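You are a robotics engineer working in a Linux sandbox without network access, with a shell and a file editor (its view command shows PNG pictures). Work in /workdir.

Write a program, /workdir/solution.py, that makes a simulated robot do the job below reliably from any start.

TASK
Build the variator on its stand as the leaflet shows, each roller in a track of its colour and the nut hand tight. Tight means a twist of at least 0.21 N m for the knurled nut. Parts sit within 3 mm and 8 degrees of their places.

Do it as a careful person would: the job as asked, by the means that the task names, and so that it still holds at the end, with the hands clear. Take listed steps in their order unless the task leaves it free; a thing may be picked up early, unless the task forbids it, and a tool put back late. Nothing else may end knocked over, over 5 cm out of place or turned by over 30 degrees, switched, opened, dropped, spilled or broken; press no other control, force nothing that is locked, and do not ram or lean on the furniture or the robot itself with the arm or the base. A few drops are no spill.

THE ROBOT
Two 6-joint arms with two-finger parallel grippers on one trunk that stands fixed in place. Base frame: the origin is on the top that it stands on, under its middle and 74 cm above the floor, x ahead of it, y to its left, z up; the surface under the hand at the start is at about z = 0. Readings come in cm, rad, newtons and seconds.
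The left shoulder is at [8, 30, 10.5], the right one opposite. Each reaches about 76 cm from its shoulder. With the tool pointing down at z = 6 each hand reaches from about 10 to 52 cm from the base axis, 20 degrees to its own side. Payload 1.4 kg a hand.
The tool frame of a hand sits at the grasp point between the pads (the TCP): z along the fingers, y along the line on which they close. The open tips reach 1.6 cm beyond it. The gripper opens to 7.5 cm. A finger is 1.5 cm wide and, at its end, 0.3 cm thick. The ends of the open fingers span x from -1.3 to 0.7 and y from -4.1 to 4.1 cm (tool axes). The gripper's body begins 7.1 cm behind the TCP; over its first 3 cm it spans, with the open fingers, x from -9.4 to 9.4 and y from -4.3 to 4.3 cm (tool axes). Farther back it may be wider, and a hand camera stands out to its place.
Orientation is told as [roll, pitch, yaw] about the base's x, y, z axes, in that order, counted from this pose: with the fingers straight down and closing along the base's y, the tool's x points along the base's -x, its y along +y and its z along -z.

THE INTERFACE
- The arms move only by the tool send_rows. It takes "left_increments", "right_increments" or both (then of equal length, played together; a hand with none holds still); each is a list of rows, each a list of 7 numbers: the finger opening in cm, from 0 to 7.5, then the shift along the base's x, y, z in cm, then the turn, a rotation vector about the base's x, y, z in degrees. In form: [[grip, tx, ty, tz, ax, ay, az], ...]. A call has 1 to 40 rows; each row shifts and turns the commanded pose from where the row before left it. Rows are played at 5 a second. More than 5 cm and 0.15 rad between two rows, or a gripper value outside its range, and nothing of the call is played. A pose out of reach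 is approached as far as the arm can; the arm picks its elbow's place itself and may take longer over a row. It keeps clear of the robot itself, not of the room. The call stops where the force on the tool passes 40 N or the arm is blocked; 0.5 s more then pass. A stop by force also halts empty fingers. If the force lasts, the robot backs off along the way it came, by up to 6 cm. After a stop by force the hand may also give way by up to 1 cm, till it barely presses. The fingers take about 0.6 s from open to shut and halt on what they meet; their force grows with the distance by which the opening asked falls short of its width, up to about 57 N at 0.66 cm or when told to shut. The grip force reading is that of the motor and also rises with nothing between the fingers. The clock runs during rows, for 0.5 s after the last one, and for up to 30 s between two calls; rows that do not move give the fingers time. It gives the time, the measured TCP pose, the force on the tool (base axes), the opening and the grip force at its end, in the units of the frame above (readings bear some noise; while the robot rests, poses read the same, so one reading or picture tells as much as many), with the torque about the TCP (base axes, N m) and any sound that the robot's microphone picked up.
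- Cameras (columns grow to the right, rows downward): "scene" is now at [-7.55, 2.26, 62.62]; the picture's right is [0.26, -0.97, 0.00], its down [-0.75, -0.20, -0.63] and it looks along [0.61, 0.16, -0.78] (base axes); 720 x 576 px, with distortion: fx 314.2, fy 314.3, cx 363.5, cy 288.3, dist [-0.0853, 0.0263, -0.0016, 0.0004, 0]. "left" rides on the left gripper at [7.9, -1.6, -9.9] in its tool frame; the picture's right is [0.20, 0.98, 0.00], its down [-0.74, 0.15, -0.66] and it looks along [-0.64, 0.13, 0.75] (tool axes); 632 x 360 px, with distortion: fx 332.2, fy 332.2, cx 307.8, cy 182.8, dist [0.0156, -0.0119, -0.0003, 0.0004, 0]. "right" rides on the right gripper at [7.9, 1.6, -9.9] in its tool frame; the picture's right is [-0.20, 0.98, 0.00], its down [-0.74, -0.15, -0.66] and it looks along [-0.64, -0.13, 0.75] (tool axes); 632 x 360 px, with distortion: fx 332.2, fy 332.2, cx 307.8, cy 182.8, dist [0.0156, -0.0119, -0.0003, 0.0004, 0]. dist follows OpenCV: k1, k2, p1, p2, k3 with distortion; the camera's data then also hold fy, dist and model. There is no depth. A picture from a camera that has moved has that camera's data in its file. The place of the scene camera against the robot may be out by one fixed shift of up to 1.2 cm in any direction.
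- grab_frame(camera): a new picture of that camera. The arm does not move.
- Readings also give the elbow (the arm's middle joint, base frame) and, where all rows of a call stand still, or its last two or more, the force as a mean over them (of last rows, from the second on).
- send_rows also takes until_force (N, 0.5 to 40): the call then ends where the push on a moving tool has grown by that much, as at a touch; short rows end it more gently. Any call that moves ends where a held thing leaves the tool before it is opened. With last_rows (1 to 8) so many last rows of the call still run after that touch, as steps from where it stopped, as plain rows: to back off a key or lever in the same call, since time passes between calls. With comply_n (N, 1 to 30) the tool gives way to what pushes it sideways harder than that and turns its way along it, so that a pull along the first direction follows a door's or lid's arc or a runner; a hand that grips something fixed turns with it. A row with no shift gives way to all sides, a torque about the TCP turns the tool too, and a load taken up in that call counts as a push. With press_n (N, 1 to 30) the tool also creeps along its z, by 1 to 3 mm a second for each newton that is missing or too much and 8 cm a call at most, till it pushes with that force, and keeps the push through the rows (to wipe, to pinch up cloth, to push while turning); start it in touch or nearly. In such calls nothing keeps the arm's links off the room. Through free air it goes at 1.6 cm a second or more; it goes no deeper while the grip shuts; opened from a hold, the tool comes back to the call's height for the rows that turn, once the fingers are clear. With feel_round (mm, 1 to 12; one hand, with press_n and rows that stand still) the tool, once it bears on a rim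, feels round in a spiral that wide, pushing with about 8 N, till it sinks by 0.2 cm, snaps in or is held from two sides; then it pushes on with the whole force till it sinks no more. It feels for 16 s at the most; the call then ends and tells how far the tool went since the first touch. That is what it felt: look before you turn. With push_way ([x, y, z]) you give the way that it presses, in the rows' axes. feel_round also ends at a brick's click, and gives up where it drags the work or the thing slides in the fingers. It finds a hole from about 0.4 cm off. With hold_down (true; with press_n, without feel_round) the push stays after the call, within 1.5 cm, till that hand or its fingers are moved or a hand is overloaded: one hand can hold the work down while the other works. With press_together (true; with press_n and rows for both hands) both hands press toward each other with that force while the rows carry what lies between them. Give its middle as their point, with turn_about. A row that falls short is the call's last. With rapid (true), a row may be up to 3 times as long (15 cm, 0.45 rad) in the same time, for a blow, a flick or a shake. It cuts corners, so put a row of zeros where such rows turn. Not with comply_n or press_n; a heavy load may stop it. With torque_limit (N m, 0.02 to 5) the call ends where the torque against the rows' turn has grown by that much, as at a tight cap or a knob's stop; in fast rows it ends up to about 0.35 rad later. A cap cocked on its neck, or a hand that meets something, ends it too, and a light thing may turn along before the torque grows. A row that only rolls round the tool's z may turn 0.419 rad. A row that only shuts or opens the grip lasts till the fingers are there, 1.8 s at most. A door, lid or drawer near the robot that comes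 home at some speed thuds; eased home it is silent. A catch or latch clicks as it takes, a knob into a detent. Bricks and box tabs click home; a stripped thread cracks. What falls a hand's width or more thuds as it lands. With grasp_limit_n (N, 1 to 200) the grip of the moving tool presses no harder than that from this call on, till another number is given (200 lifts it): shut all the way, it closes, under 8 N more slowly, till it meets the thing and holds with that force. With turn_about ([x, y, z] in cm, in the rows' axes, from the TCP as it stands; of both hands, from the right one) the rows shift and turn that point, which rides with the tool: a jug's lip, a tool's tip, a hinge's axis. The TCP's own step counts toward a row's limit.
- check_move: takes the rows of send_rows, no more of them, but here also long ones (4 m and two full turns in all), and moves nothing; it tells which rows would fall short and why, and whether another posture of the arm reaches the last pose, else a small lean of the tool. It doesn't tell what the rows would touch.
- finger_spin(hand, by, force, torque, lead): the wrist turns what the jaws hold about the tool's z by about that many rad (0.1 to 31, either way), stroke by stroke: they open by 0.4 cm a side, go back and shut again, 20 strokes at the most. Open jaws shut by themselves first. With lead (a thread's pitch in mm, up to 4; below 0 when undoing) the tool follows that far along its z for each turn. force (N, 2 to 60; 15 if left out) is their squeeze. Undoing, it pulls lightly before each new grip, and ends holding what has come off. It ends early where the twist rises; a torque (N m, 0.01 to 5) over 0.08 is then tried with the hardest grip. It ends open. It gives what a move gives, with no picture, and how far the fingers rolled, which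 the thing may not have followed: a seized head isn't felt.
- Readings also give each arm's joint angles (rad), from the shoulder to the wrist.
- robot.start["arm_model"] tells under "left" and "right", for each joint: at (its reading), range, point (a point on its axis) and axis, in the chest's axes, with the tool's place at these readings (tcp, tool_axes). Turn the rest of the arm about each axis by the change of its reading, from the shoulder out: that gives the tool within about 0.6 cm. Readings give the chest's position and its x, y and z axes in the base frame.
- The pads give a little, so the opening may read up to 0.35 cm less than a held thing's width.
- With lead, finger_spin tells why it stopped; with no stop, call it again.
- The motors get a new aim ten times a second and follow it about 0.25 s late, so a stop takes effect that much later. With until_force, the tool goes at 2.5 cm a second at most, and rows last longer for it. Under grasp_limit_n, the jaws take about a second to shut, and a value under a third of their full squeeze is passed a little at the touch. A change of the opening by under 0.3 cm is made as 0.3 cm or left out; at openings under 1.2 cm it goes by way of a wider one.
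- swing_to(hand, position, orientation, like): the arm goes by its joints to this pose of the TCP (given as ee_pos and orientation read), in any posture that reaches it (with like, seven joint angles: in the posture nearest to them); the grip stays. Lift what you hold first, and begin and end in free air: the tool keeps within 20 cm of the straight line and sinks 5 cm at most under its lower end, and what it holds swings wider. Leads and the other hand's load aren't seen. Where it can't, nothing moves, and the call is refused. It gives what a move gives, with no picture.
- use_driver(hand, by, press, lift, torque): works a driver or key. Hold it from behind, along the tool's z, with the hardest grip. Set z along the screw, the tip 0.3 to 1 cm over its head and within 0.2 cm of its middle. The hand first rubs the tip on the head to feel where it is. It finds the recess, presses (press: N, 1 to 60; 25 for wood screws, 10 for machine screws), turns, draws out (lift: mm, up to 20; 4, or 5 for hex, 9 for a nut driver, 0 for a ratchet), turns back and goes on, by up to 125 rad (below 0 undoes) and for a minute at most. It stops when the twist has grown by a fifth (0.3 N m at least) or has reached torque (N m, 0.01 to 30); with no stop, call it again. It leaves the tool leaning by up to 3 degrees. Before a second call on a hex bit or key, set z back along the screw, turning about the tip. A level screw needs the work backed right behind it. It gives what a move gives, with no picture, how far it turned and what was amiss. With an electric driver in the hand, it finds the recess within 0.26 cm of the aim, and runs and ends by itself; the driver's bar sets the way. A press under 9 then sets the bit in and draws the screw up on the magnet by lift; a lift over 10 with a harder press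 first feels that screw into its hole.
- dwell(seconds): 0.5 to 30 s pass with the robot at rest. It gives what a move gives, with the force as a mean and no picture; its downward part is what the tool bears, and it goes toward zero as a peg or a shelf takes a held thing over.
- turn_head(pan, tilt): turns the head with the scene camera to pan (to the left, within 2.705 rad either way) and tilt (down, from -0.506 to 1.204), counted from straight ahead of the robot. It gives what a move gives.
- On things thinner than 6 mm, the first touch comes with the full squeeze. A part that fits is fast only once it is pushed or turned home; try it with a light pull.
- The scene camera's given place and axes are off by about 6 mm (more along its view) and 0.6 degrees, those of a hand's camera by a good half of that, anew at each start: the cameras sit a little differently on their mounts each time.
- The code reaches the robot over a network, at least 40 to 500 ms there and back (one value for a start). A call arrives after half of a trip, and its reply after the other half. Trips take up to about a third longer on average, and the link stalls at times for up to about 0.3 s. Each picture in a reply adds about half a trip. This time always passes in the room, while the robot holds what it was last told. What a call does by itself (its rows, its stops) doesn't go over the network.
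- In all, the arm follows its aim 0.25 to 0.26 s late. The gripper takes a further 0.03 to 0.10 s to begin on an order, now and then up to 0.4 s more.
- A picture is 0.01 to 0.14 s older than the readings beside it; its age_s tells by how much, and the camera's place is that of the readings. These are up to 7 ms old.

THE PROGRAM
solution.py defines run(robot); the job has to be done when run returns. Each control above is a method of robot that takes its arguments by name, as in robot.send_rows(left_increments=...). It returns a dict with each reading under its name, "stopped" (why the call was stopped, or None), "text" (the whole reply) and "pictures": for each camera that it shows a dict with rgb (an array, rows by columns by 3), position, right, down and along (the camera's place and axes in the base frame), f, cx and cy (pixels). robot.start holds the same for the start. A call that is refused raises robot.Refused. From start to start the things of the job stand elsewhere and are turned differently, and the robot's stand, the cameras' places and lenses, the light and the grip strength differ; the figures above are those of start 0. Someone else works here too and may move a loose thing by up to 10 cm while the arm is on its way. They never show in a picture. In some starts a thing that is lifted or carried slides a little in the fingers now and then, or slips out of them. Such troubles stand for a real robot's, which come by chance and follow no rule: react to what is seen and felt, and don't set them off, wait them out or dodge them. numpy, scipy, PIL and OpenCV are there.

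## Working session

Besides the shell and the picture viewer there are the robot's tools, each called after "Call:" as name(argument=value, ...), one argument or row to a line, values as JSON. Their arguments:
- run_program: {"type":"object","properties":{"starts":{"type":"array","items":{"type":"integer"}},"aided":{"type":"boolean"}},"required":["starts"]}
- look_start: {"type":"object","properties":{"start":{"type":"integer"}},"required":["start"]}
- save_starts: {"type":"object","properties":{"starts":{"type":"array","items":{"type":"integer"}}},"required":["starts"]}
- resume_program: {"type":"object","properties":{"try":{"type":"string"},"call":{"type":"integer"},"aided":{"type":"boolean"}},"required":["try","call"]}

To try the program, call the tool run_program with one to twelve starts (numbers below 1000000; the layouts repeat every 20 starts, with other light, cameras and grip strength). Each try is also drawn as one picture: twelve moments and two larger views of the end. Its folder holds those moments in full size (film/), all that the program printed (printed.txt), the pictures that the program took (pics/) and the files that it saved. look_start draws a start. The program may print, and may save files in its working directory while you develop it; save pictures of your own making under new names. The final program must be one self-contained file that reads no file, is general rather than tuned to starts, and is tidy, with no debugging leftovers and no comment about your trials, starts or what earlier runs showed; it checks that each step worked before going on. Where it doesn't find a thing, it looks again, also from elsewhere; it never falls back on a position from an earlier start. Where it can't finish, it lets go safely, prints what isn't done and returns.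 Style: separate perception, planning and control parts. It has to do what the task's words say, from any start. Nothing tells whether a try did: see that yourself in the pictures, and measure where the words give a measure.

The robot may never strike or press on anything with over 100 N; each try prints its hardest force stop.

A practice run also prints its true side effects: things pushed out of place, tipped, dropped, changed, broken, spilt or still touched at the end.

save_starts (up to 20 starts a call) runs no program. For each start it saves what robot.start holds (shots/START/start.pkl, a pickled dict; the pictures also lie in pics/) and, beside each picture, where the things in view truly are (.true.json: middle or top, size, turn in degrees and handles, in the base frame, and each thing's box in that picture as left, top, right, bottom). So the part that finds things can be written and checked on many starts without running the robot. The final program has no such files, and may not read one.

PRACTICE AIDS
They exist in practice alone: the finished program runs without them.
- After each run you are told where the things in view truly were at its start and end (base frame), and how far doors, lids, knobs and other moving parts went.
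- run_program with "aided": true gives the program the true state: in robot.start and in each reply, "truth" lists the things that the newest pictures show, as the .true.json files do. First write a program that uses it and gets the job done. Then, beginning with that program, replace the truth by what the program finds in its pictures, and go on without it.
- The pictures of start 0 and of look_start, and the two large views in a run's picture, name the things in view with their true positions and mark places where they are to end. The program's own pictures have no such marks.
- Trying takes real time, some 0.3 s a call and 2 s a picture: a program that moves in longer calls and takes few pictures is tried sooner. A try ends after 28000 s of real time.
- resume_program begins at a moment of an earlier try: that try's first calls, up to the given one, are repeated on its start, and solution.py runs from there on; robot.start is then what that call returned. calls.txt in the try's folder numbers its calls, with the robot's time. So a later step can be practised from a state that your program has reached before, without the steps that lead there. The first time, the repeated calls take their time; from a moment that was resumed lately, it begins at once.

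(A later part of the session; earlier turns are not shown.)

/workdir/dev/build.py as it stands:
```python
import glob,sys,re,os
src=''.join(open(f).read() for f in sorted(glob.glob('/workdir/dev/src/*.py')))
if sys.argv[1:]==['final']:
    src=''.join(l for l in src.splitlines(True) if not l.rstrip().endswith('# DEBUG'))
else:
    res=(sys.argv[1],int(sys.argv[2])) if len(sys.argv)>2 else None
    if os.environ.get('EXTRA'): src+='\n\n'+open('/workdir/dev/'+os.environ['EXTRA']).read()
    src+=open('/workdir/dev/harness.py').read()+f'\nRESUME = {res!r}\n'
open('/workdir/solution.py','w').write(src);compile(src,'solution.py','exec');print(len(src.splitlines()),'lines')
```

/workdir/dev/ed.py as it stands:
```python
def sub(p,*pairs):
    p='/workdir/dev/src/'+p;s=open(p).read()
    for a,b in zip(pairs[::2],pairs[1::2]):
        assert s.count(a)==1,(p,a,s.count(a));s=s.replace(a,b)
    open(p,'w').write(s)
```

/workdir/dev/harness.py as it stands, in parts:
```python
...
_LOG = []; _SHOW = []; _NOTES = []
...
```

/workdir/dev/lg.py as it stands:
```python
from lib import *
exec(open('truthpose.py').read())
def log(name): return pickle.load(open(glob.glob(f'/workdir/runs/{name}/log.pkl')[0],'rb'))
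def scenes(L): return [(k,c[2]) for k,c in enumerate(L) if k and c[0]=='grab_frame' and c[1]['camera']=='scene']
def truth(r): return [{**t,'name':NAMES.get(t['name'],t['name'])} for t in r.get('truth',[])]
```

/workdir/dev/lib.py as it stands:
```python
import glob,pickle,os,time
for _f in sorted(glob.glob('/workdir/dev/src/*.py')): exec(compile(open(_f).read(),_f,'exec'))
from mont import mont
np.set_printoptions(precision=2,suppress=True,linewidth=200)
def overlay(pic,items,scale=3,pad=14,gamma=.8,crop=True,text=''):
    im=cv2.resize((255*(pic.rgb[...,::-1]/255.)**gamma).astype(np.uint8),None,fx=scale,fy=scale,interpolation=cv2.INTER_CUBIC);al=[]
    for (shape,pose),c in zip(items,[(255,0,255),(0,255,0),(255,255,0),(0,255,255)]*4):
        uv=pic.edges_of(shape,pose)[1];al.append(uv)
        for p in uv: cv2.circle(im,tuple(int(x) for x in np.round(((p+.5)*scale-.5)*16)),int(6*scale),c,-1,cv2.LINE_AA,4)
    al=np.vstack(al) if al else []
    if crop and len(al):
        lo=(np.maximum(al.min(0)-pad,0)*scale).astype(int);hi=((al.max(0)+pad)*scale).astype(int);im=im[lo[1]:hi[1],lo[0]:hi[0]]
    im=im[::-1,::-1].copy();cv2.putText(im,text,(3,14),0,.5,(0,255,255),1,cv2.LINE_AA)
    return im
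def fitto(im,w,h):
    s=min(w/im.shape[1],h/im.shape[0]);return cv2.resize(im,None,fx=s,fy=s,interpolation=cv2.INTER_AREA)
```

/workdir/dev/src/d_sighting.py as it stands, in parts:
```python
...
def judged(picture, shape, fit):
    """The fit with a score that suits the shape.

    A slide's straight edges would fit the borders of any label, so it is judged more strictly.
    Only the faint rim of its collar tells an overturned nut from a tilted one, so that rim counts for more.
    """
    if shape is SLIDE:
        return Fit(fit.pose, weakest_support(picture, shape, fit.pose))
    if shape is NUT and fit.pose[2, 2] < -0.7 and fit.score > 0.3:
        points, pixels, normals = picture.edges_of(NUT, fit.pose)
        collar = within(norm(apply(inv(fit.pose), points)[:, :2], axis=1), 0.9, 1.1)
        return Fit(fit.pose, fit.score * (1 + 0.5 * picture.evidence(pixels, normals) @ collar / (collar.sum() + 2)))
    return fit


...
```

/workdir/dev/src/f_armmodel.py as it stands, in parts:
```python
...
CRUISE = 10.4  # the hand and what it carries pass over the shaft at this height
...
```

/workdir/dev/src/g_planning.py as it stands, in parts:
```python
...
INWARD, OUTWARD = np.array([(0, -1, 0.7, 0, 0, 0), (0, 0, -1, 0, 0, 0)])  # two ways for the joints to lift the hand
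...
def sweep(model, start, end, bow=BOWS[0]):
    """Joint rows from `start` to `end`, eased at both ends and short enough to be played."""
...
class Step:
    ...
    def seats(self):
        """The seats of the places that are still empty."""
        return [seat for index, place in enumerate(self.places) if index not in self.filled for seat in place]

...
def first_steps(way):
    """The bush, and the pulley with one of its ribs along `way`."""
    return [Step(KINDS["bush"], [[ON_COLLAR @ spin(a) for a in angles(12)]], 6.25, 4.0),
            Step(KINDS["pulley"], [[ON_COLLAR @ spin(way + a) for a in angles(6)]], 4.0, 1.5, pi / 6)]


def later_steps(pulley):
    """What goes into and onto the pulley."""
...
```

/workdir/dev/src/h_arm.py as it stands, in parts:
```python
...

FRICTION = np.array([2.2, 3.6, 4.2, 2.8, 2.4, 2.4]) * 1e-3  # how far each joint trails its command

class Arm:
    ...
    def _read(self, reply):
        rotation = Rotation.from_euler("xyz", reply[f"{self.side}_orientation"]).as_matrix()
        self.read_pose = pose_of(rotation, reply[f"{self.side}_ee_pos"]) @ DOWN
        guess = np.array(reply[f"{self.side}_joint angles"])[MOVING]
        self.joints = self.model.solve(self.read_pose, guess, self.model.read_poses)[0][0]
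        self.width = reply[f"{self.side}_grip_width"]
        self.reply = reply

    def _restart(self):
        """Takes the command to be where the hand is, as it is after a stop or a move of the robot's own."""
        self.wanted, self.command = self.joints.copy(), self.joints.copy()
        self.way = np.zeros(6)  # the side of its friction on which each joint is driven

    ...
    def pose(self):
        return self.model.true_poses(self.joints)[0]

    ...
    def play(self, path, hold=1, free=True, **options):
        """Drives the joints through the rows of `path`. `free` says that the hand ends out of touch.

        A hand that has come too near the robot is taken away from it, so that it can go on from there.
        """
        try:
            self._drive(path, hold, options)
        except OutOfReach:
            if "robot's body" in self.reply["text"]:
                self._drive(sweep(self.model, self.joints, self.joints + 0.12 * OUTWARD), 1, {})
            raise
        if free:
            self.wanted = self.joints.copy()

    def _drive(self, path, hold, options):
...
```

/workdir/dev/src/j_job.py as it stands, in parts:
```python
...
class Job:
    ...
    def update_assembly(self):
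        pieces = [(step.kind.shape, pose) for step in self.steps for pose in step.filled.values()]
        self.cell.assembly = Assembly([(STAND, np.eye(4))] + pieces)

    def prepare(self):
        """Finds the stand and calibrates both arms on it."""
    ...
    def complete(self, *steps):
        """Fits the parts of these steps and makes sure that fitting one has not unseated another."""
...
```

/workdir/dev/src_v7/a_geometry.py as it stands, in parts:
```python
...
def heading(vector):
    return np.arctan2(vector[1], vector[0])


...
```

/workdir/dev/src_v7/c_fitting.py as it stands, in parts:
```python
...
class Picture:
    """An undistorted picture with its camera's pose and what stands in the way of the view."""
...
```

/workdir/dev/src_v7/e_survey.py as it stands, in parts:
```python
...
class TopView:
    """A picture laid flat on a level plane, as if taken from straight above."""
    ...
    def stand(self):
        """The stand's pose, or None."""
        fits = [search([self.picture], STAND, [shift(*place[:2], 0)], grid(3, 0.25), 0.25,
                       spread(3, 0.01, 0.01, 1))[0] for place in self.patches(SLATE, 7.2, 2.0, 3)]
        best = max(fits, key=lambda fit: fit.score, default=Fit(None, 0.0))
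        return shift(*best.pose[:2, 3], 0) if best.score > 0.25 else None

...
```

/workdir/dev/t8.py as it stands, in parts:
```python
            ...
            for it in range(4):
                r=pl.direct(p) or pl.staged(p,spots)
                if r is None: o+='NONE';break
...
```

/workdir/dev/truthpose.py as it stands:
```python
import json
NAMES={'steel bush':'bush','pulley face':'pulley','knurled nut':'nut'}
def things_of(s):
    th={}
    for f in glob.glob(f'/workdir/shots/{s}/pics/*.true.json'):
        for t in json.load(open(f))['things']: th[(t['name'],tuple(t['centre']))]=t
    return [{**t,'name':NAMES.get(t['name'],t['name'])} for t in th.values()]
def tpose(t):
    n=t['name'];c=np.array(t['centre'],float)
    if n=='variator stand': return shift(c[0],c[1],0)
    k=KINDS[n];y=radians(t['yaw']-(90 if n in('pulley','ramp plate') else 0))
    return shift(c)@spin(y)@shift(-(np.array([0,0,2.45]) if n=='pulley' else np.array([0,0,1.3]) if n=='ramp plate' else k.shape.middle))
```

```bash
cd /workdir/dev; cat > x_jump.py <<'EOF'
def _run(self):
    """Calibrates from the log, then jumps to the resumed moment with everything before the nut in place."""
    cell=self.cell;R=cell.robot;past=R._past
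    self.prepare()
    del _LOG[:];_LOG.extend(past)
    last=next(c[2] for c in past[:0:-1] if c[0]=='send_rows')
    for arm in cell.arms.values():
        arm._read(last);arm._restart();arm.order=arm.width
    T={}
    for c in past[-60:]:
        for t in c[2].get('truth',[]): T[t['name']]=t
    rel=np.array(T['slide piece']['centre'])-T['variator stand']['centre']
    bush,pulley=first_steps(heading(rel)-heading(cell.stand[:3,0]));bush.filled[0]=bush.seats[0];pulley.filled[0]=pulley.seats[0]
    red,blue,plate,slides,nut=later_steps(pulley.filled[0])
    for s in(red,blue,plate,slides):
        for i,p in enumerate(s.places): s.filled[i]=p[0]
    self.steps=[bush,pulley,red,blue,plate,slides];self.update_assembly()
    for model in cell.models.values(): model.cruise=CRUISE+1.5
    cell.table=TopView(Picture([c for c in past[1:] if c[0]=='grab_frame' and c[1]['camera']=='scene'][-1][2]['pictures']['scene']))
    self.complete(nut)
Job.run=_run
EOF
EXTRA=x_jump.py python build.py 023_start108 559; sed -n '558,562p' ../runs/023_start108/calls.txt | cut -c1-150
```

```text
2260 lines
558 1434.6 s grab_frame
559 1436.6 s send_rows
560 1437.4 s send_rows
561 1438.6 s send_rows
562 1439.9 s send_rows
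```

```bash
cd /workdir/dev; EXTRA=x_jump.py python build.py 023_start108 563
```

```text
2260 lines
```

Call:
resume_program(
  try="023_start108",
  call=563,
  aided=true,
)

```text
start 108: the program ran to its end; ended at 2288 s after 232 calls; force stops 0; side effects: none; picture: runs/025_start108/film.png
truly, at the start (base frame, cm): variator stand middle [27.4, -4.3, 4.6], turned -91.0 degrees; steel bush middle [22.1, 14.7, 2.9], turned 8.0 degrees; pulley face middle [44.1, -5.8, 2.5], turned -179.0 degrees; ramp plate middle [21.5, 32.9, 2.0], turned -69.0 degrees; red roller middle [45.5, -19.0, 1.9], turned 0.0 degrees; blue roller middle [38.5, -19.0, 1.9], turned 0.0 degrees; red roller middle [45.5, -26.0, 1.9], turned 0.0 degrees; blue roller middle [38.5, -26.0, 1.9], turned 0.0 degrees; red roller middle [45.5, -33.0, 1.9], turned 0.0 degrees; blue roller middle [38.5, -33.0, 1.9], turned 0.0 degrees; slide piece middle [22.1, -16.0, 1.7], turned 25.0 degrees; slide piece middle [21.3, -20.5, 1.7], turned -177.0 degrees; knurled nut middle [19.8, -27.3, 1.3], turned -42.0 degrees; roller parts board middle [36.0, -27.5, 0.8], turned -90.0 degrees; pulley parts board middle [36.0, 21.5, 1.8], turned -90.0 degrees; pad holder middle [27.5, 51.0, 1.4], turned -90.0 degrees
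truly, at the end (base frame, cm): variator stand middle [27.4, -4.3, 4.6], turned -91.0 degrees; pulley face middle [27.4, -4.3, 5.5], turned -161.0 degrees; ramp plate middle [27.4, -4.2, 7.0], turned -42.0 degrees; slide piece middle [26.1, -0.3, 7.4], turned 108.0 degrees; slide piece middle [24.6, -7.3, 7.4], turned -131.0 degrees; slide piece middle [31.5, -5.1, 7.4], turned -11.0 degrees; knurled nut middle [27.4, -4.3, 9.0], turned -28.0 degrees; roller parts board middle [36.0, -27.5, 0.8], turned -90.0 degrees; pulley parts board middle [36.0, 21.5, 1.8], turned -90.0 degrees
Again: the fingers missed the nut.
Again: the right arm fell short.
Again: the left arm fell short.
Again: the right arm fell short.
The variator is built.
real 1566 cpu 262 calls 796
```

```bash
cd /workdir/dev; grep -v "register\|stroke \|lower\|stand \|held fits" ../runs/025_start108/notes.txt | cut -c1-230 | awk '!/first nut 0\.[0-3]/' | head -90; python - <<'EOF'
from lg import *
L=log('025_start108');last=None
for k,c in enumerate(L):
    if k>563:
        for t in truth(c[2]):
            if t['name']=='nut' and (t['centre'],t['tilt'])!=last and t['centre'][2]<2: last=(t['centre'],t['tilt']);print(k,last,end='; ')
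EOF
```

```text
[18] calibrated 7 [1.52 0.38 0.81 1.34 0.41 0.62 1.75] [-0.29 -0.32  0.56  0.1  -0.91 -1.31] [ 0.28 -0.43 -0.08]
[33] calibrated 7 [1.51 0.65 0.62 0.95 0.26 0.34 0.62] [ 0.08 -0.14  0.31 -1.68 -1.88  0.95] [-0.33  0.31  0.04]
[564] survey 0.62 0.62 [ 0.02  0.02 -0.01]
[566]   first nut 0.64 [ 12.66 -22.45   1.19] 157.29 #28 col 1.00
[568]   twice nut 0.66 [ 12.77 -22.53   1.03] 180.0 0.02 #29 col 1.00
[568] plan nut right None 15.15 lean [33. 37.] [17.    1.3   1.96] [ 0.82  0.25  2.25  1.21  1.55  0.06  1.17 -0.04  2.33  0.23  1.34 -0.3 ]
[570]   hover 0.54 [-0.11  0.01  0.13  0.62 -0.42  0.01] #30 col 1.00
[572]   at grip [ 0.46  0.4  -0.02  1.27 -1.23 -0.02]
[573]   shut 0.0 [ 0.43  0.35 -0.06  1.46 -1.05  0.35]
[573] SETBACK the fingers missed the nut
[578] survey 0.62 0.62 [ 0.02  0.02 -0.  ]
[586]   first nut 0.71 [ 10.65 -23.5    1.04] 176.95 #36 col 1.00
[586] plan nut right None 18.24 lean [33. 37.] [16.97  1.29  1.94] [ 0.66  0.16  2.37  1.18  1.47  0.19  1.17 -0.03  2.33  0.22  1.34 -0.3 ]
[587]    EXTRA send_rows {'right hand out of reach, approached as far as the arm can': "row 15 (row 15: the arm would meet the robot's body; short by 1.5 cm and 0.0 rad)"}
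[587]    SHORT [0.66 0.06 2.25 1.4  1.46 0.19] ["right hand out of reach, approached as far as the arm can: row 15 (row 15: the arm would meet the robot's body; short by 1.5 cm and 0.0 rad)"]
[588] SETBACK the right arm fell short
[590] survey 0.62 0.62 [-0.06 -0.01  0.01]
[592]   first nut 0.4 [27.26 -4.36  7.39] 164.26 #37 col 0.94
[594]   twice nut 0.28 [27.39 -4.42  6.94] 13.96 -0.18 #38 col 0.79
[598]   twice nut 0.28 [27.49 -4.52  7.32] 158.61 34.62 #41 col 0.57
[602]   first nut 0.73 [ 10.68 -23.52   0.96] 176.15 #44 col 1.00
[602] plan nut left None 18.95 lean [33. 37.] [36.68  2.64  1.93] [ 1.22  1.05  0.85  1.17  1.02  1.7   0.67  0.26  2.02  0.28  1.37 -0.32]
[605]    EXTRA send_rows {'left hand out of reach, approached as far as the arm can': "row 1 (row 1: the arm would meet the robot's body; short by 1.6 cm and 0.0 rad)"}
[605]    SHORT [1.22 1.04 0.66 1.37 1.02 1.7 ] ["left hand out of reach, approached as far as the arm can: row 1 (row 1: the arm would meet the robot's body; short by 1.6 cm and 0.0 rad)"]
[606]    EXTRA send_rows {'left hand out of reach, approached as far as the arm can': 'row 2 (row 2: the arm would meet the other arm; short by 0.5 cm and 0.017 rad)'}
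[606]    SHORT [1.23 1.03 0.58 1.36 1.02 1.71] ['left hand out of reach, approached as far as the arm can: row 2 (row 2: the arm would meet the other arm; short by 0.5 cm and 0.017 rad)']
[606] SETBACK the left arm fell short
[608] survey 0.62 0.62 [-0.09  0.01 -0.02]
[610]   first nut 0.41 [27.45 -4.2   7.09] 163.04 #45 col 1.00
[612]   twice nut 0.29 [27.47 -4.38  7.3 ] 158.18 178.64 #46 col 0.63
[618]   first nut 0.73 [ 10.73 -23.53   0.85] 175.42 #51 col 1.00
[651] plan nut right None 21.9 lean [33. 37.] [16.97  1.28  1.9 ] [ 0.32  0.1   2.46  1.13  1.37  0.35  1.17 -0.03  2.33  0.22  1.34 -0.3 ]
[654]   hover 0.56 [ 0.01 -0.3   0.17  0.76  1.    0.03] #69 col 1.00
[656]   at grip [-0.06 -0.02  0.03 -0.01  0.29 -0.06]
[657]   shut 3.04 [-0.02 -0.03  0.01  0.03  0.29 -0.1 ]
[659]   held #70 col 1.00
[660]    EXTRA send_rows {'right hand out of reach, approached as far as the arm can': "row 1 (row 1: the arm would meet the robot's body; short by 1.3 cm and 0.0 rad)"}
[660]    SHORT [0.28 0.05 2.42 1.24 1.37 0.3 ] ["right hand out of reach, approached as far as the arm can: row 1 (row 1: the arm would meet the robot's body; short by 1.3 cm and 0.0 rad)"]
[661] SETBACK the right arm fell short
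[670] survey 0.62 0.62 [-0.09  0.03  0.02]
[674]   twice nut 0.34 [27.5  -4.33  6.92] 15.45 -0.64 #72 col 0.64
[676]   first nut 0.4 [27.56 -4.53  7.33] 159.73 #74 col 0.86
[678]   twice nut 0.34 [27.49 -4.54  7.32] 160.68 -102.42 #75 col 1.00
[680]   first nut 0.63 [ 34.02 -19.44   1.44] 4.97 #77 col 1.00
[682]   twice nut 0.63 [ 33.93 -19.37   1.58] 0.0 -2.69 #78 col 1.00
[682] plan nut right 2 0.9 lean [8.   8.07] [27.43 -4.57  8.25] [ 0.39  0.21  1.97  0.83  1.57 -0.07  0.91  0.26  1.58  1.17  1.49 -0.61]
[684]   hover 0.62 [-0.01 -0.07 -0.    0.89 -0.97 -0.02] #79 col 1.00
[686]   at grip [-0.12  0.08 -0.03 -0.02  0.01  0.24]
[687]   shut 3.07 [-0.11  0.07 -0.03 -0.02  0.01  0.07]
[689]   held #80 col 1.00
[691]   held #81 col 1.00
[693]   held #82 col 1.00
[698]     settled [0. 0.] [-0.02  0.01  0.06  0.25  0.27 -0.29]
[702]   pull [ 0.   -0.06  0.09 -1.    1.13  0.04] [-0.8, -1.5, -8.8]
[707]   nut 0.5 [ 0.   -0.01  0.87  0.18 -0.28 -0.  ] #83 col 1.00
[728]   nut 0.56 [-0.   -0.01  0.63 -0.2  -0.2   0.  ] #84 col 1.00
[749]   nut 0.56 [-0.   -0.01  0.39 -0.06 -0.49  0.  ] #85 col 1.00
[770]   nut 0.61 [-0.   -0.01  0.13 -0.05 -0.44  0.  ] #86 col 1.00
[778]    STOPPED send_rows stopped in row 19 (right hand): the torque grew by the amount asked; the commanded pose is now the measured one
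[778]    EXTRA send_rows {'stopped in row 19 (right hand)': 'the torque grew by the amount asked; the commanded pose is now the measured one'}
[781]   nut 0.57 [ 0.   -0.    0.05  0.07 -0.39  0.  ] #87 col 1.00
[784]    STOPPED send_rows stopped in row 18 (right hand): the torque grew by the amount asked; the commanded pose is now the measured one
[784]    EXTRA send_rows {'stopped in row 18 (right hand)': 'the torque grew by the amount asked; the commanded pose is now the measured one'}
[789]    STOPPED send_rows stopped in row 9 (right hand): the torque grew by the amount asked; the commanded pose is now the measured one
[789]    EXTRA send_rows {'stopped in row 9 (right hand)': 'the torque grew by the amount asked; the commanded pose is now the measured one'}
[791]   proof 0.04
[794] confirm 0.51 [-0.01 -0.01  0.    0.98 -0.43 -0.01] 0.0 #88 col 1.00
564 ([12.9, -22.2, 0.8], 180); 573 ([10.9, -23.5, 0.8], 180); 667 ([33.9, -19.0, 1.7], 0); 
```

```bash
cd /workdir/dev; cat > e9.py <<'EOF'
from ed import sub
sub('d_sighting.py','fit.pose[2, 2] < -0.7 and fit.score > 0.3:','fit.pose[2, 2] < -0.7 and fit.score > 0.45:')
sub('h_arm.py','''                self._drive(sweep(self.model, self.joints, self.joints + 0.12 * OUTWARD), 1, {})
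''','''                away = OUTWARD if self.joints[2] > FOLDED else INWARD
                self._drive(sweep(self.model, self.joints, self.joints + 0.12 * away), 1, {})
''','''FRICTION = np''','''FOLDED = 1.8  # with the elbow bent further than this, the hand is near its own arm's foot
FRICTION = np''')
EOF
python e9.py; sed -i 's/r=pl.direct(p) or pl.staged(p,spots)/r=pl.transfer(p,spots)/' t8.py; (timeout 500 python t8.py "range(0,10)" > ../tmp/a.txt 2>&1 &); timeout 500 python t8.py "range(10,20)" > ../tmp/b.txt 2>&1; sleep 15; cat ../tmp/a.txt ../tmp/b.txt | cut -c1-260
```

```text
0 7
1 6
2 9
3 8
4 9
5 8
6 sli[18.5, -24.8][r14 v5 g9.0 l0.04][l2 v5 g9.0 l0.04][l2 v5 g2.1 l0.12] 12
7 7
8 sli[20.8, -37.7][r1 v5 g2.6 l0.04][r1 v5 g5.0 l0.30] 12
9 8
10 7
11 ram[17.6, 24.6][l2 v5 g9.0 l0.04][r1 v5 g9.0 l0.11] sli[19.7, -28.4][r3 v5 g0.7 l0.10] 11
12 sli[35.2, -33.0][r4 v5 g7.9 l0.05][r1 v5 g9.0 l0.16] 11
13 10
14 7
15 sli[19.2, -7.3][l4 v5 g9.0 l0.04][l1 v5 g3.9 l0.29] nut[17.6, -22.4][r3 v5 g0.5 l0.13] 11
16 sli[17.2, -28.5][r3 v3 g2.5 l0.04][r1 v5 g2.2 l0.24] 12
17 sli[21.8, -19.6][r1 v5 g2.2 l0.06][r1 v5 g7.6 l0.18] 12
18 7
19 sli[22.2, -38.2][r1 v5 g2.3 l0.04][r1 v5 g9.0 l0.28] 10
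```

```bash
cd /workdir/dev; python build.py final; cd ..; awk 'length>120{print FILENAME": "FNR}' solution.py; grep -n "note(\|DEBUG\|DEG\b\|truth\|open(\|pickle" solution.py; python - <<'EOF'
import ast,re,collections
s=open('/workdir/solution.py').read();t=ast.parse(s)
names=collections.Counter(re.findall(r'[A-Za-z_]\w*',s))
print('used once:',[n.name for n in ast.walk(t) if isinstance(n,(ast.FunctionDef,ast.ClassDef)) and names[n.name]==1],[x.id for n in t.body if isinstance(n,ast.Assign) for x in ast.walk(n.targets[0]) if isinstance(x,ast.Name) and names[x.id]==1])
for f in ast.walk(t):
    if isinstance(f,ast.FunctionDef):
        st={n.id for n in ast.walk(f) if isinstance(n,ast.Name) and isinstance(n.ctx,ast.Store)}|{a.arg for a in f.args.args};ld={n.id for n in ast.walk(f) if isinstance(n,ast.Name) and isinstance(n.ctx,ast.Load)}
        if st-ld-{'_','self'}: print(f.name,st-ld)
EOF
```

```text
2159 lines
used once: [] []
```

Call:
run_program(
  starts=[208,211,215,206,212,216,217,219,200,201,202,203],
)

```text
start 208: the program ran to its end; ended at 2219 s after 726 calls; force stops 0; side effects: none; picture: runs/026_start208/film.png
truly, at the start (base frame, cm): variator stand middle [27.4, -4.3, 4.6], turned -91.0 degrees; steel bush middle [22.1, 14.7, 2.9], turned 8.0 degrees; pulley face middle [44.1, -5.8, 2.5], turned -179.0 degrees; ramp plate middle [21.5, 32.9, 2.0], turned -69.0 degrees; red roller middle [45.5, -19.0, 1.9], turned 0.0 degrees; blue roller middle [38.5, -19.0, 1.9], turned 0.0 degrees; red roller middle [45.5, -26.0, 1.9], turned 0.0 degrees; blue roller middle [38.5, -26.0, 1.9], turned 0.0 degrees; red roller middle [45.5, -33.0, 1.9], turned 0.0 degrees; blue roller middle [38.5, -33.0, 1.9], turned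 0.0 degrees; slide piece middle [22.1, -16.0, 1.7], turned 25.0 degrees; slide piece middle [21.3, -20.5, 1.7], turned -177.0 degrees; knurled nut middle [19.8, -27.3, 1.3], turned -42.0 degrees; roller parts board middle [36.0, -27.5, 0.8], turned -90.0 degrees; pulley parts board middle [36.0, 21.5, 1.8], turned -90.0 degrees; pad holder middle [27.5, 51.0, 1.4], turned -90.0 degrees
truly, at the end (base frame, cm): variator stand middle [27.4, -4.3, 4.6], turned -91.0 degrees; pulley face middle [27.3, -4.3, 5.5], turned -162.0 degrees; ramp plate middle [27.4, -4.2, 7.0], turned -43.0 degrees; slide piece middle [31.4, -5.2, 7.4], turned -12.0 degrees; slide piece middle [24.5, -7.3, 7.4], turned -132.0 degrees; slide piece middle [26.1, -0.3, 7.4], turned 108.0 degrees; knurled nut middle [27.4, -4.3, 9.0], turned 96.0 degrees; roller parts board middle [36.0, -27.5, 0.8], turned -90.0 degrees; pulley parts board middle [36.0, 21.5, 1.8], turned -90.0 degrees
Again: the slide piece is not seen in its seat.
Again: the fingers missed the slide piece.
The variator is built.

start 211: the program ran to its end; ended at 1625 s after 627 calls; force stops 0; side effects: none; picture: runs/026_start211/film.png
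truly, at the start (base frame, cm): variator stand middle [21.8, -9.0, 4.6], turned -87.0 degrees; steel bush middle [16.5, 12.5, 2.9], turned 139.0 degrees; pulley face middle [38.0, -2.4, 2.5], turned -177.0 degrees; ramp plate middle [17.6, 24.6, 2.2], turned -83.0 degrees; red roller middle [40.5, -24.0, 1.9], turned 0.0 degrees; blue roller middle [33.5, -24.0, 1.9], turned 0.0 degrees; red roller middle [40.5, -31.0, 1.9], turned 0.0 degrees; blue roller middle [33.5, -31.0, 1.9], turned 0.0 degrees; red roller middle [40.5, -38.0, 1.9], turned 0.0 degrees; blue roller middle [33.5, -38.0, 1.9], turned 0.0 degrees; slide piece middle [38.4, -33.9, 1.7], turned -112.0 degrees; slide piece middle [19.7, -28.4, 1.7], turned -73.0 degrees; slide piece middle [26.1, -32.4, 1.7], turned -70.0 degrees; roller parts board middle [31.0, -32.5, 0.8], turned -90.0 degrees; pulley parts board middle [29.3, 16.3, 1.8], turned -89.0 degrees; variator leaflet middle [57.8, -11.1, 13.3], turned -90.0 degrees
truly, at the end (base frame, cm): variator stand middle [21.8, -9.0, 4.6], turned -87.0 degrees; pulley face middle [21.7, -9.0, 5.5], turned -159.0 degrees; ramp plate middle [21.8, -9.0, 7.0], turned -159.0 degrees; red roller middle [22.2, -6.3, 5.2], turned 81.0 degrees; blue roller middle [19.6, -7.3, 5.2], turned 141.0 degrees; red roller middle [24.0, -10.9, 5.2], turned -38.0 degrees; slide piece middle [19.2, -12.1, 7.4], turned -129.0 degrees; slide piece middle [25.9, -9.7, 7.4], turned -9.0 degrees; slide piece middle [20.3, -5.1, 7.4], turned 111.0 degrees; knurled nut middle [21.8, -9.0, 9.0], turned -114.0 degrees; variator leaflet middle [57.8, -11.1, 13.3], turned -90.0 degrees; roller parts board middle [31.0, -32.5, 0.8], turned -90.0 degrees; new brake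 pad middle [25.0, 43.5, 4.4], turned -90.0 degrees; pulley parts board middle [29.3, 16.3, 1.8], turned -89.0 degrees
Again: the pulley is not where it was.
Again: the ramp plate is not seen in its seat.
The variator is built.

start 215: the program ran to its end; ended at 1774 s after 669 calls; force stops 0; side effects: none; picture: runs/026_start215/film.png
truly, at the start (base frame, cm): variator stand middle [27.5, 2.8, 4.6], turned -92.0 degrees; steel bush middle [21.8, 23.0, 2.9], turned -39.0 degrees; pulley face middle [43.8, 10.4, 2.9], turned 85.0 degrees; ramp plate middle [21.4, 34.5, 2.2], turned -108.0 degrees; red roller middle [44.7, -18.0, 1.9], turned -8.0 degrees; blue roller middle [37.8, -16.9, 1.9], turned -8.0 degrees; red roller middle [43.7, -24.9, 1.9], turned -8.0 degrees; blue roller middle [36.8, -23.9, 1.9], turned -8.0 degrees; red roller middle [42.7, -31.8, 1.9], turned -8.0 degrees; blue roller middle [35.8, -30.8, 1.9], turned -8.0 degrees; slide piece middle [19.2, -7.3, 1.0], turned -133.0 degrees; slide piece middle [20.3, -17.3, 1.7], turned -85.0 degrees; slide piece middle [22.5, -23.6, 1.7], turned -83.0 degrees; knurled nut middle [17.6, -22.4, 1.0], turned 49.0 degrees; pulley parts board middle [36.0, 26.5, 1.8], turned -90.0 degrees; roller parts board middle [34.1, -25.0, 0.8], turned -98.0 degrees
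truly, at the end (base frame, cm): variator stand middle [27.5, 2.8, 4.6], turned -92.0 degrees; pulley face middle [27.5, 2.8, 5.5], turned 80.0 degrees; ramp plate middle [27.5, 2.7, 7.0], turned 79.0 degrees; slide piece middle [31.6, 2.0, 7.4], turned -10.0 degrees; slide piece middle [26.1, 6.6, 7.4], turned 110.0 degrees; slide piece middle [24.8, -0.4, 7.4], turned -131.0 degrees; knurled nut middle [27.5, 2.8, 9.0], turned -173.0 degrees; roller parts board middle [34.1, -25.0, 0.8], turned -98.0 degrees; pulley parts board middle [36.0, 26.5, 1.8], turned -90.0 degrees
Again: the left arm stopped: stopped in row 5 (left hand): the held thing left the tool; the commanded pose is now the measured one.
The variator is built.

start 206: the program ran to its end; ended at 1807 s after 668 calls; force stops 0; side effects: none; picture: runs/026_start206/film.png
truly, at the start (base frame, cm): variator stand middle [28.5, 7.0, 4.6], turned -90.0 degrees; steel bush middle [22.3, 25.9, 2.9], turned -123.0 degrees; pulley face middle [39.1, 22.3, 3.5], turned -82.0 degrees; ramp plate middle [20.1, 36.9, 2.0], turned -102.0 degrees; red roller middle [45.5, -9.0, 1.9], turned 0.0 degrees; blue roller middle [38.5, -9.0, 1.9], turned 0.0 degrees; red roller middle [45.5, -16.0, 1.9], turned 0.0 degrees; blue roller middle [38.5, -16.0, 1.9], turned 0.0 degrees; red roller middle [45.5, -23.0, 1.9], turned 0.0 degrees; blue roller middle [38.5, -23.0, 1.9], turned 0.0 degrees; slide piece middle [39.1, -27.1, 1.7], turned -11.0 degrees; slide piece middle [30.3, -34.5, 0.8], turned -136.0 degrees; slide piece middle [18.5, -24.8, 0.6], turned -173.0 degrees; knurled nut middle [23.6, -18.9, 1.7], turned -57.0 degrees; pulley parts board middle [36.0, 31.5, 1.8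], turned -90.0 degrees; roller parts board middle [36.0, -17.5, 0.8], turned -90.0 degrees
truly, at the end (base frame, cm): variator stand middle [28.5, 7.0, 4.6], turned -90.0 degrees; pulley face middle [28.5, 7.0, 5.5], turned -90.0 degrees; ramp plate middle [28.6, 7.0, 7.0], turned -91.0 degrees; slide piece middle [30.6, 10.5, 7.4], turned 60.0 degrees; slide piece middle [30.5, 3.4, 7.4], turned -61.0 degrees; slide piece middle [24.3, 7.0, 7.4], turned 179.0 degrees; knurled nut middle [28.5, 7.0, 9.0], turned 62.0 degrees; pulley parts board middle [36.0, 31.5, 1.8], turned -90.0 degrees; roller parts board middle [36.0, -17.5, 0.8], turned -90.0 degrees; variator leaflet middle [62.2, 7.1, 13.3], turned -89.0 degrees
Again: the blue roller is not where it was.
The variator is built.

start 212: the program ran to its end; ended at 2201 s after 736 calls; force stops 0; side effects: none; picture: runs/026_start212/film.png
truly, at the start (base frame, cm): variator stand middle [26.7, 7.1, 4.6], turned -96.0 degrees; steel bush middle [25.3, 27.8, 2.9], turned -171.0 degrees; pulley face middle [41.1, 28.7, 3.9], turned -88.0 degrees; red roller middle [45.5, -9.0, 1.9], turned 0.0 degrees; blue roller middle [38.5, -9.0, 1.9], turned 0.0 degrees; red roller middle [45.5, -16.0, 1.9], turned 0.0 degrees; blue roller middle [38.5, -16.0, 1.9], turned 0.0 degrees; red roller middle [45.5, -23.0, 1.9], turned 0.0 degrees; blue roller middle [38.5, -23.0, 1.9], turned 0.0 degrees; slide piece middle [35.2, -33.0, 0.6], turned 11.0 degrees; slide piece middle [25.5, -9.1, 1.7], turned -115.0 degrees; slide piece middle [24.1, -23.9, 1.7], turned 96.0 degrees; knurled nut middle [25.7, -17.0, 1.7], turned 104.0 degrees; pulley parts board middle [34.4, 32.9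, 1.8], turned -88.0 degrees; roller parts board middle [36.0, -17.5, 0.8], turned -90.0 degrees; new brake pad middle [30.0, 58.5, 4.4], turned -90.0 degrees
truly, at the end (base frame, cm): variator stand middle [26.7, 7.1, 4.6], turned -96.0 degrees; pulley face middle [26.7, 7.2, 5.5], turned -151.0 degrees; ramp plate middle [26.7, 7.1, 7.0], turned -152.0 degrees; slide piece middle [24.8, 10.8, 7.4], turned 118.0 degrees; slide piece middle [30.8, 7.1, 7.4], turned -1.0 degrees; slide piece middle [24.6, 3.6, 7.4], turned -121.0 degrees; knurled nut middle [26.7, 7.1, 9.0], turned -168.0 degrees; pulley parts board middle [34.4, 32.9, 1.8], turned -88.0 degrees; roller parts board middle [36.0, -17.5, 0.8], turned -90.0 degrees
Again: the blue roller is not where it was.
Again: the blue roller is not where it was.
The variator is built.

start 216: the program ran to its end; ended at 1435 s after 558 calls; force stops 0; side effects: none; picture: runs/026_start216/film.png
truly, at the start (base frame, cm): variator stand middle [23.5, -8.0, 4.6], turned -90.0 degrees; steel bush middle [19.4, 10.4, 2.9], turned -20.0 degrees; pulley face middle [38.8, 5.0, 3.4], turned -5.0 degrees; ramp plate middle [23.9, 21.1, 2.9], turned -85.0 degrees; red roller middle [39.7, -23.5, 1.9], turned -1.0 degrees; blue roller middle [32.7, -23.4, 1.9], turned -1.0 degrees; red roller middle [39.6, -30.5, 1.9], turned -1.0 degrees; blue roller middle [32.6, -30.4, 1.9], turned -1.0 degrees; red roller middle [39.4, -37.5, 1.9], turned -1.0 degrees; blue roller middle [32.4, -37.4, 1.9], turned -1.0 degrees; slide piece middle [43.1, -32.8, 1.7], turned -62.0 degrees; slide piece middle [17.2, -28.5, 1.7], turned -62.0 degrees; slide piece middle [24.3, -37.1, 1.7], turned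 -177.0 degrees; roller parts board middle [30.0, -31.8, 0.8], turned -91.0 degrees; pulley parts board middle [29.7, 16.6, 1.8], turned -85.0 degrees; pad holder middle [22.5, 46.0, 1.4], turned -90.0 degrees
truly, at the end (base frame, cm): variator stand middle [23.5, -8.0, 4.6], turned -90.0 degrees; pulley face middle [23.5, -8.0, 5.5], turned 17.0 degrees; ramp plate middle [23.5, -8.0, 7.0], turned -103.0 degrees; blue roller middle [20.9, -8.9, 5.2], turned 18.0 degrees; blue roller middle [24.1, -5.3, 5.2], turned 77.0 degrees; red roller middle [21.5, -6.2, 5.2], turned 137.0 degrees; slide piece middle [26.3, -5.0, 7.4], turned 47.0 degrees; slide piece middle [19.5, -7.1, 7.4], turned 167.0 degrees; slide piece middle [24.7, -12.0, 7.4], turned -73.0 degrees; knurled nut middle [23.5, -8.0, 9.0], turned 79.0 degrees; roller parts board middle [30.0, -31.8, 0.8], turned -91.0 degrees; new brake pad middle [25.0, 43.5, 4.4], turned -90.0 degrees; variator leaflet middle [57.2, -7.5, 13.3], turned -91.0 degrees; pulley parts board middle [29.7, 16.6, 1.8], turned -85.0 degrees
The variator is built.

start 217: the program ran to its end; ended at 1428 s after 568 calls; force stops 0; side effects: none; picture: runs/026_start217/film.png
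truly, at the start (base frame, cm): variator stand middle [26.3, 7.1, 4.6], turned -91.0 degrees; steel bush middle [25.3, 24.0, 2.9], turned 99.0 degrees; pulley face middle [41.9, 27.7, 3.9], turned -88.0 degrees; ramp plate middle [23.6, 40.7, 2.2], turned -171.0 degrees; red roller middle [45.5, -9.0, 1.9], turned 0.0 degrees; blue roller middle [38.5, -9.0, 1.9], turned 0.0 degrees; red roller middle [45.5, -16.0, 1.9], turned 0.0 degrees; blue roller middle [38.5, -16.0, 1.9], turned 0.0 degrees; red roller middle [45.5, -23.0, 1.9], turned 0.0 degrees; blue roller middle [38.5, -23.0, 1.9], turned 0.0 degrees; slide piece middle [41.5, -27.3, 1.7], turned 25.0 degrees; slide piece middle [31.5, -30.3, 1.7], turned 9.0 degrees; slide piece middle [21.8, -19.6, 1.7], turned 14.0 degrees; knurled nut middle [21.3, -28.1, 1.7], turned 144.0 degrees; pulley parts board middle [35.2, 32.0, 1.8], turned -88.0 degrees; roller parts board middle [36.0, -17.5, 0.8], turned -90.0 degrees
truly, at the end (base frame, cm): variator stand middle [26.3, 7.1, 4.6], turned -91.0 degrees; pulley face middle [26.3, 7.1, 5.5], turned -149.0 degrees; ramp plate middle [26.3, 7.1, 7.0], turned 90.0 degrees; slide piece middle [24.2, 10.7, 7.4], turned 121.0 degrees; slide piece middle [30.5, 7.1, 7.4], turned 0.0 degrees; slide piece middle [24.3, 3.6, 7.4], turned -120.0 degrees; knurled nut middle [26.3, 7.1, 9.0], turned -159.0 degrees; pulley parts board middle [35.2, 32.0, 1.8], turned -88.0 degrees; roller parts board middle [36.0, -17.5, 0.8], turned -90.0 degrees
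The variator is built.

start 219: the program ran to its end; ended at 1417 s after 581 calls; force stops 0; side effects: none; picture: runs/026_start219/film.png
truly, at the start (base frame, cm): variator stand middle [27.1, -2.7, 4.6], turned -86.0 degrees; steel bush middle [22.7, 13.3, 2.9], turned 73.0 degrees; pulley face middle [43.7, 8.9, 3.4], turned -80.0 degrees; ramp plate middle [33.0, 35.7, 2.0], turned -163.0 degrees; red roller middle [45.1, -20.9, 1.9], turned -5.0 degrees; blue roller middle [38.1, -20.3, 1.9], turned -5.0 degrees; red roller middle [44.4, -27.9, 1.9], turned -5.0 degrees; blue roller middle [37.4, -27.3, 1.9], turned -5.0 degrees; red roller middle [43.7, -34.9, 1.9], turned -5.0 degrees; blue roller middle [36.8, -34.2, 1.9], turned -5.0 degrees; slide piece middle [33.5, -24.6, 1.7], turned -42.0 degrees; slide piece middle [28.2, -18.4, 1.7], turned 124.0 degrees; slide piece middle [22.2, -38.2, 1.7], turned -14.0 degrees; knurled nut middle [21.3, -30.1, 1.7], turned -14.0 degrees; roller parts board middle [34.8, -28.5, 0.8], turned -95.0 degrees; pulley parts board middle [36.0, 21.5, 1.8], turned -90.0 degrees
truly, at the end (base frame, cm): variator stand middle [27.1, -2.7, 4.6], turned -86.0 degrees; pulley face middle [27.1, -2.8, 5.5], turned -102.0 degrees; ramp plate middle [27.0, -2.8, 7.0], turned 137.0 degrees; slide piece middle [29.9, 0.3, 7.4], turned 47.0 degrees; slide piece middle [28.3, -6.7, 7.4], turned -73.0 degrees; slide piece middle [23.1, -1.8, 7.4], turned 167.0 degrees; knurled nut middle [27.1, -2.7, 9.0], turned 42.0 degrees; pulley parts board middle [36.0, 21.5, 1.8], turned -90.0 degrees; roller parts board middle [34.8, -28.5, 0.8], turned -95.0 degrees; new brake pad middle [30.0, 48.5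, 4.4], turned -90.0 degrees
The variator is built.

start 200: the program ran to its end; ended at 2065 s after 681 calls; force stops 0; side effects: none; picture: runs/026_start200/film.png
truly, at the start (base frame, cm): variator stand middle [25.8, 12.2, 4.6], turned -86.0 degrees; steel bush middle [24.3, 33.2, 2.9], turned -179.0 degrees; pulley face middle [35.7, 33.9, 3.9], turned -90.0 degrees; ramp plate middle [14.7, 42.6, 2.2], turned 30.0 degrees; red roller middle [39.5, -6.9, 1.9], turned -2.0 degrees; blue roller middle [32.5, -6.6, 1.9], turned -2.0 degrees; red roller middle [39.2, -13.9, 1.9], turned -2.0 degrees; blue roller middle [32.2, -13.6, 1.9], turned -2.0 degrees; red roller middle [38.9, -20.9, 1.9], turned -2.0 degrees; blue roller middle [31.9, -20.6, 1.9], turned -2.0 degrees; slide piece middle [21.7, -2.1, 1.7], turned 19.0 degrees; slide piece middle [16.4, -6.8, 1.7], turned 126.0 degrees; slide piece middle [24.6, -12.8, 1.7], turned -124.0 degrees; knurled nut middle [21.0, -18.2, 1.7], turned -92.0 degrees; pulley parts board middle [29.2, 38.4, 1.8], turned -90.0 degrees; roller parts board middle [29.6, -15.0, 0.8], turned -92.0 degrees
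truly, at the end (base frame, cm): variator stand middle [25.7, 12.2, 4.6], turned -86.0 degrees; pulley face middle [25.7, 12.2, 5.5], turned -146.0 degrees; ramp plate middle [25.8, 12.2, 7.0], turned -27.0 degrees; slide piece middle [29.9, 12.4, 7.4], turned 4.0 degrees; slide piece middle [23.4, 15.7, 7.4], turned 124.0 degrees; slide piece middle [23.9, 8.5, 7.4], turned -116.0 degrees; knurled nut middle [25.7, 12.2, 9.0], turned 30.0 degrees; variator leaflet middle [57.3, 12.5, 13.3], turned -92.0 degrees; pulley parts board middle [29.2, 38.4, 1.8], turned -90.0 degrees
Again: the red roller is not where it was.
Again: no hand can take the red roller as it lies.
Again: the right arm stopped: stopped in row 4 (right hand): the held thing left the tool; the commanded pose is now the measured one.
Again: the blue roller is not where it was.
The variator is built.

start 201: the program ran to its end; ended at 1630 s after 578 calls; force stops 0; side effects: none; picture: runs/026_start201/film.png
truly, at the start (base frame, cm): variator stand middle [27.6, -7.2, 4.6], turned -88.0 degrees; steel bush middle [22.4, 12.9, 2.9], turned -138.0 degrees; pulley face middle [43.6, 5.7, 3.5], turned -88.0 degrees; ramp plate middle [25.2, 30.1, 2.0], turned -39.0 degrees; red roller middle [45.5, -24.0, 1.9], turned 0.0 degrees; blue roller middle [38.5, -24.0, 1.9], turned 0.0 degrees; red roller middle [45.5, -31.0, 1.9], turned 0.0 degrees; blue roller middle [38.5, -31.0, 1.9], turned 0.0 degrees; red roller middle [45.5, -38.0, 1.9], turned 0.0 degrees; blue roller middle [38.5, -38.0, 1.9], turned 0.0 degrees; slide piece middle [33.1, -36.7, 1.7], turned 52.0 degrees; slide piece middle [27.8, -28.9, 1.7], turned 46.0 degrees; slide piece middle [27.4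, -35.0, 1.7], turned 165.0 degrees; knurled nut middle [30.3, -42.5, 1.7], turned 64.0 degrees; roller parts board middle [36.0, -32.5, 0.8], turned -90.0 degrees; pulley parts board middle [36.0, 16.5, 1.8], turned -90.0 degrees
truly, at the end (base frame, cm): variator stand middle [27.6, -7.1, 4.6], turned -88.0 degrees; steel bush middle [27.6, -7.1, 5.0], turned -167.0 degrees; pulley face middle [27.6, -7.2, 5.5], turned -102.0 degrees; ramp plate middle [27.6, -7.2, 7.0], turned -103.0 degrees; blue roller middle [25.0, -8.0, 5.2], turned 18.0 degrees; red roller middle [25.6, -5.3, 5.2], turned 138.0 degrees; slide piece middle [23.6, -6.3, 7.4], turned 168.0 degrees; slide piece middle [30.4, -4.1, 7.4], turned 49.0 degrees; slide piece middle [28.9, -11.1, 7.4], turned -72.0 degrees; knurled nut middle [27.6, -7.1, 9.0], turned -167.0 degrees; roller parts board middle [36.0, -32.5, 0.8], turned -90.0 degrees; new brake pad middle [30.0, 43.5, 4.4], turned -90.0 degrees; pulley parts board middle [36.0, 16.5, 1.8], turned -90.0 degrees; new brake pad middle [30.0, 48.5, 4.4], turned -90.0 degrees
Again: the slide piece is not where it was.
The variator is built.

start 202: the program ran to its end; ended at 1585 s after 606 calls; force stops 0; side effects: none; picture: runs/026_start202/film.png
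truly, at the start (base frame, cm): variator stand middle [26.3, 6.7, 4.6], turned -86.0 degrees; steel bush middle [21.0, 28.2, 2.9], turned -83.0 degrees; pulley face middle [37.0, 27.1, 3.5], turned -46.0 degrees; ramp plate middle [33.2, 46.3, 2.0], turned 29.0 degrees; red roller middle [45.5, -9.0, 1.9], turned 0.0 degrees; blue roller middle [38.5, -9.0, 1.9], turned 0.0 degrees; red roller middle [45.5, -16.0, 1.9], turned 0.0 degrees; blue roller middle [38.5, -16.0, 1.9], turned 0.0 degrees; red roller middle [45.5, -23.0, 1.9], turned 0.0 degrees; blue roller middle [38.5, -23.0, 1.9], turned 0.0 degrees; slide piece middle [34.5, -17.3, 1.7], turned 37.0 degrees; slide piece middle [29.6, -8.5, 1.7], turned -107.0 degrees; slide piece middle [15.1, -16.7, 0.8], turned 101.0 degrees; knurled nut middle [23.9, -20.1, 1.7], turned 169.0 degrees; pulley parts board middle [36.0, 31.5, 1.8], turned -90.0 degrees; roller parts board middle [36.0, -17.5, 0.8], turned -90.0 degrees
truly, at the end (base frame, cm): variator stand middle [26.3, 6.7, 4.6], turned -86.0 degrees; pulley face middle [26.2, 6.7, 5.5], turned -86.0 degrees; ramp plate middle [26.3, 6.7, 7.0], turned -87.0 degrees; slide piece middle [28.1, 10.4, 7.4], turned 64.0 degrees; slide piece middle [28.5, 3.3, 7.4], turned -56.0 degrees; slide piece middle [22.1, 6.5, 7.4], turned -176.0 degrees; knurled nut middle [26.3, 6.7, 9.0], turned -61.0 degrees; roller parts board middle [36.0, -17.5, 0.8], turned -90.0 degrees; pulley parts board middle [36.0, 31.5, 1.8], turned -90.0 degrees
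Again: the red roller is not where it was.
Again: the red roller is not where it was.
Again: the fingers missed the red roller.
The variator is built.

start 203: the program ran to its end; ended at 2318 s after 861 calls; force stops 0; side effects: none; picture: runs/026_start203/film.png
truly, at the start (base frame, cm): variator stand middle [24.9, 12.0, 4.6], turned -93.0 degrees; steel bush middle [26.0, 29.8, 2.9], turned 167.0 degrees; pulley face middle [37.5, 32.0, 3.9], turned -90.0 degrees; ramp plate middle [15.3, 41.3, 2.0], turned 163.0 degrees; red roller middle [40.5, -4.0, 1.9], turned 0.0 degrees; blue roller middle [33.5, -4.0, 1.9], turned 0.0 degrees; red roller middle [40.5, -11.0, 1.9], turned 0.0 degrees; blue roller middle [33.5, -11.0, 1.9], turned 0.0 degrees; red roller middle [40.5, -18.0, 1.9], turned 0.0 degrees; blue roller middle [33.5, -18.0, 1.9], turned 0.0 degrees; slide piece middle [29.2, -0.5, 1.7], turned -47.0 degrees; slide piece middle [16.0, -3.9, 1.7], turned 129.0 degrees; slide piece middle [24.9, -19.2, 1.7], turned -18.0 degrees; knurled nut middle [20.5, -15.2, 1.7], turned 33.0 degrees; pulley parts board middle [31.0, 36.5, 1.8], turned -90.0 degrees; roller parts board middle [31.0, -12.5, 0.8], turned -90.0 degrees
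truly, at the end (base frame, cm): variator stand middle [24.9, 12.1, 4.6], turned -93.0 degrees; pulley face middle [24.9, 12.0, 5.5], turned -146.0 degrees; ramp plate middle [24.9, 12.1, 7.0], turned -27.0 degrees; slide piece middle [29.1, 12.3, 7.4], turned 3.0 degrees; slide piece middle [22.6, 15.4, 7.4], turned 124.0 degrees; slide piece middle [23.1, 8.3, 7.4], turned -116.0 degrees; knurled nut middle [24.9, 12.1, 9.0], turned 15.0 degrees; variator leaflet middle [57.4, 12.6, 13.3], turned -88.0 degrees; pulley parts board middle [31.0, 36.5, 1.8], turned -90.0 degrees
Again: the blue roller is not where it was.
Again: the blue roller is not where it was.
Again: the blue roller does not go in.
Again: the nut does not go in.
The variator is built.
```

```bash
cd /workdir/dev; ls ../runs/026_start208 ../runs/026_start208/film; ls ../runs/026_start208/pics | head -6; ls ../runs/026_start208/pics | wc -l; f=$(ls ../runs/026_start208/pics/*.json | sed -n 40p); echo $f; cat $f | cut -c1-500; cp ../solution.py /workdir/dev/final_v1.py
```

```text
../runs/026_start208:
calls.txt
film
film.png
pics
printed.txt
solution.py

../runs/026_start208/film:
00_0s.png
01_80s.png
02_166s.png
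03_268s.png
04_474s.png
05_657s.png
06_843s.png
07_1110s.png
08_1485s.png
09_1756s.png
10_1984s.png
11_2219s.png
000_left.json
000_left.png
000_right.json
000_right.png
000_scene.json
000_scene.png
430
../runs/026_start208/pics/135_right.json
{"position": [24.15, -10.9, 21.11], "right": [-0.9096, 0.4117, 0.0555], "down": [0.2716, 0.4884, 0.8292], "along": [0.3143, 0.7693, -0.5562], "f": 332.2, "cx": 307.8, "cy": 182.8, "fy": 332.2, "dist": [0.0156, -0.0119, -0.0003, 0.0004, 0], "model": "radial", "age_s": 0.027}
```

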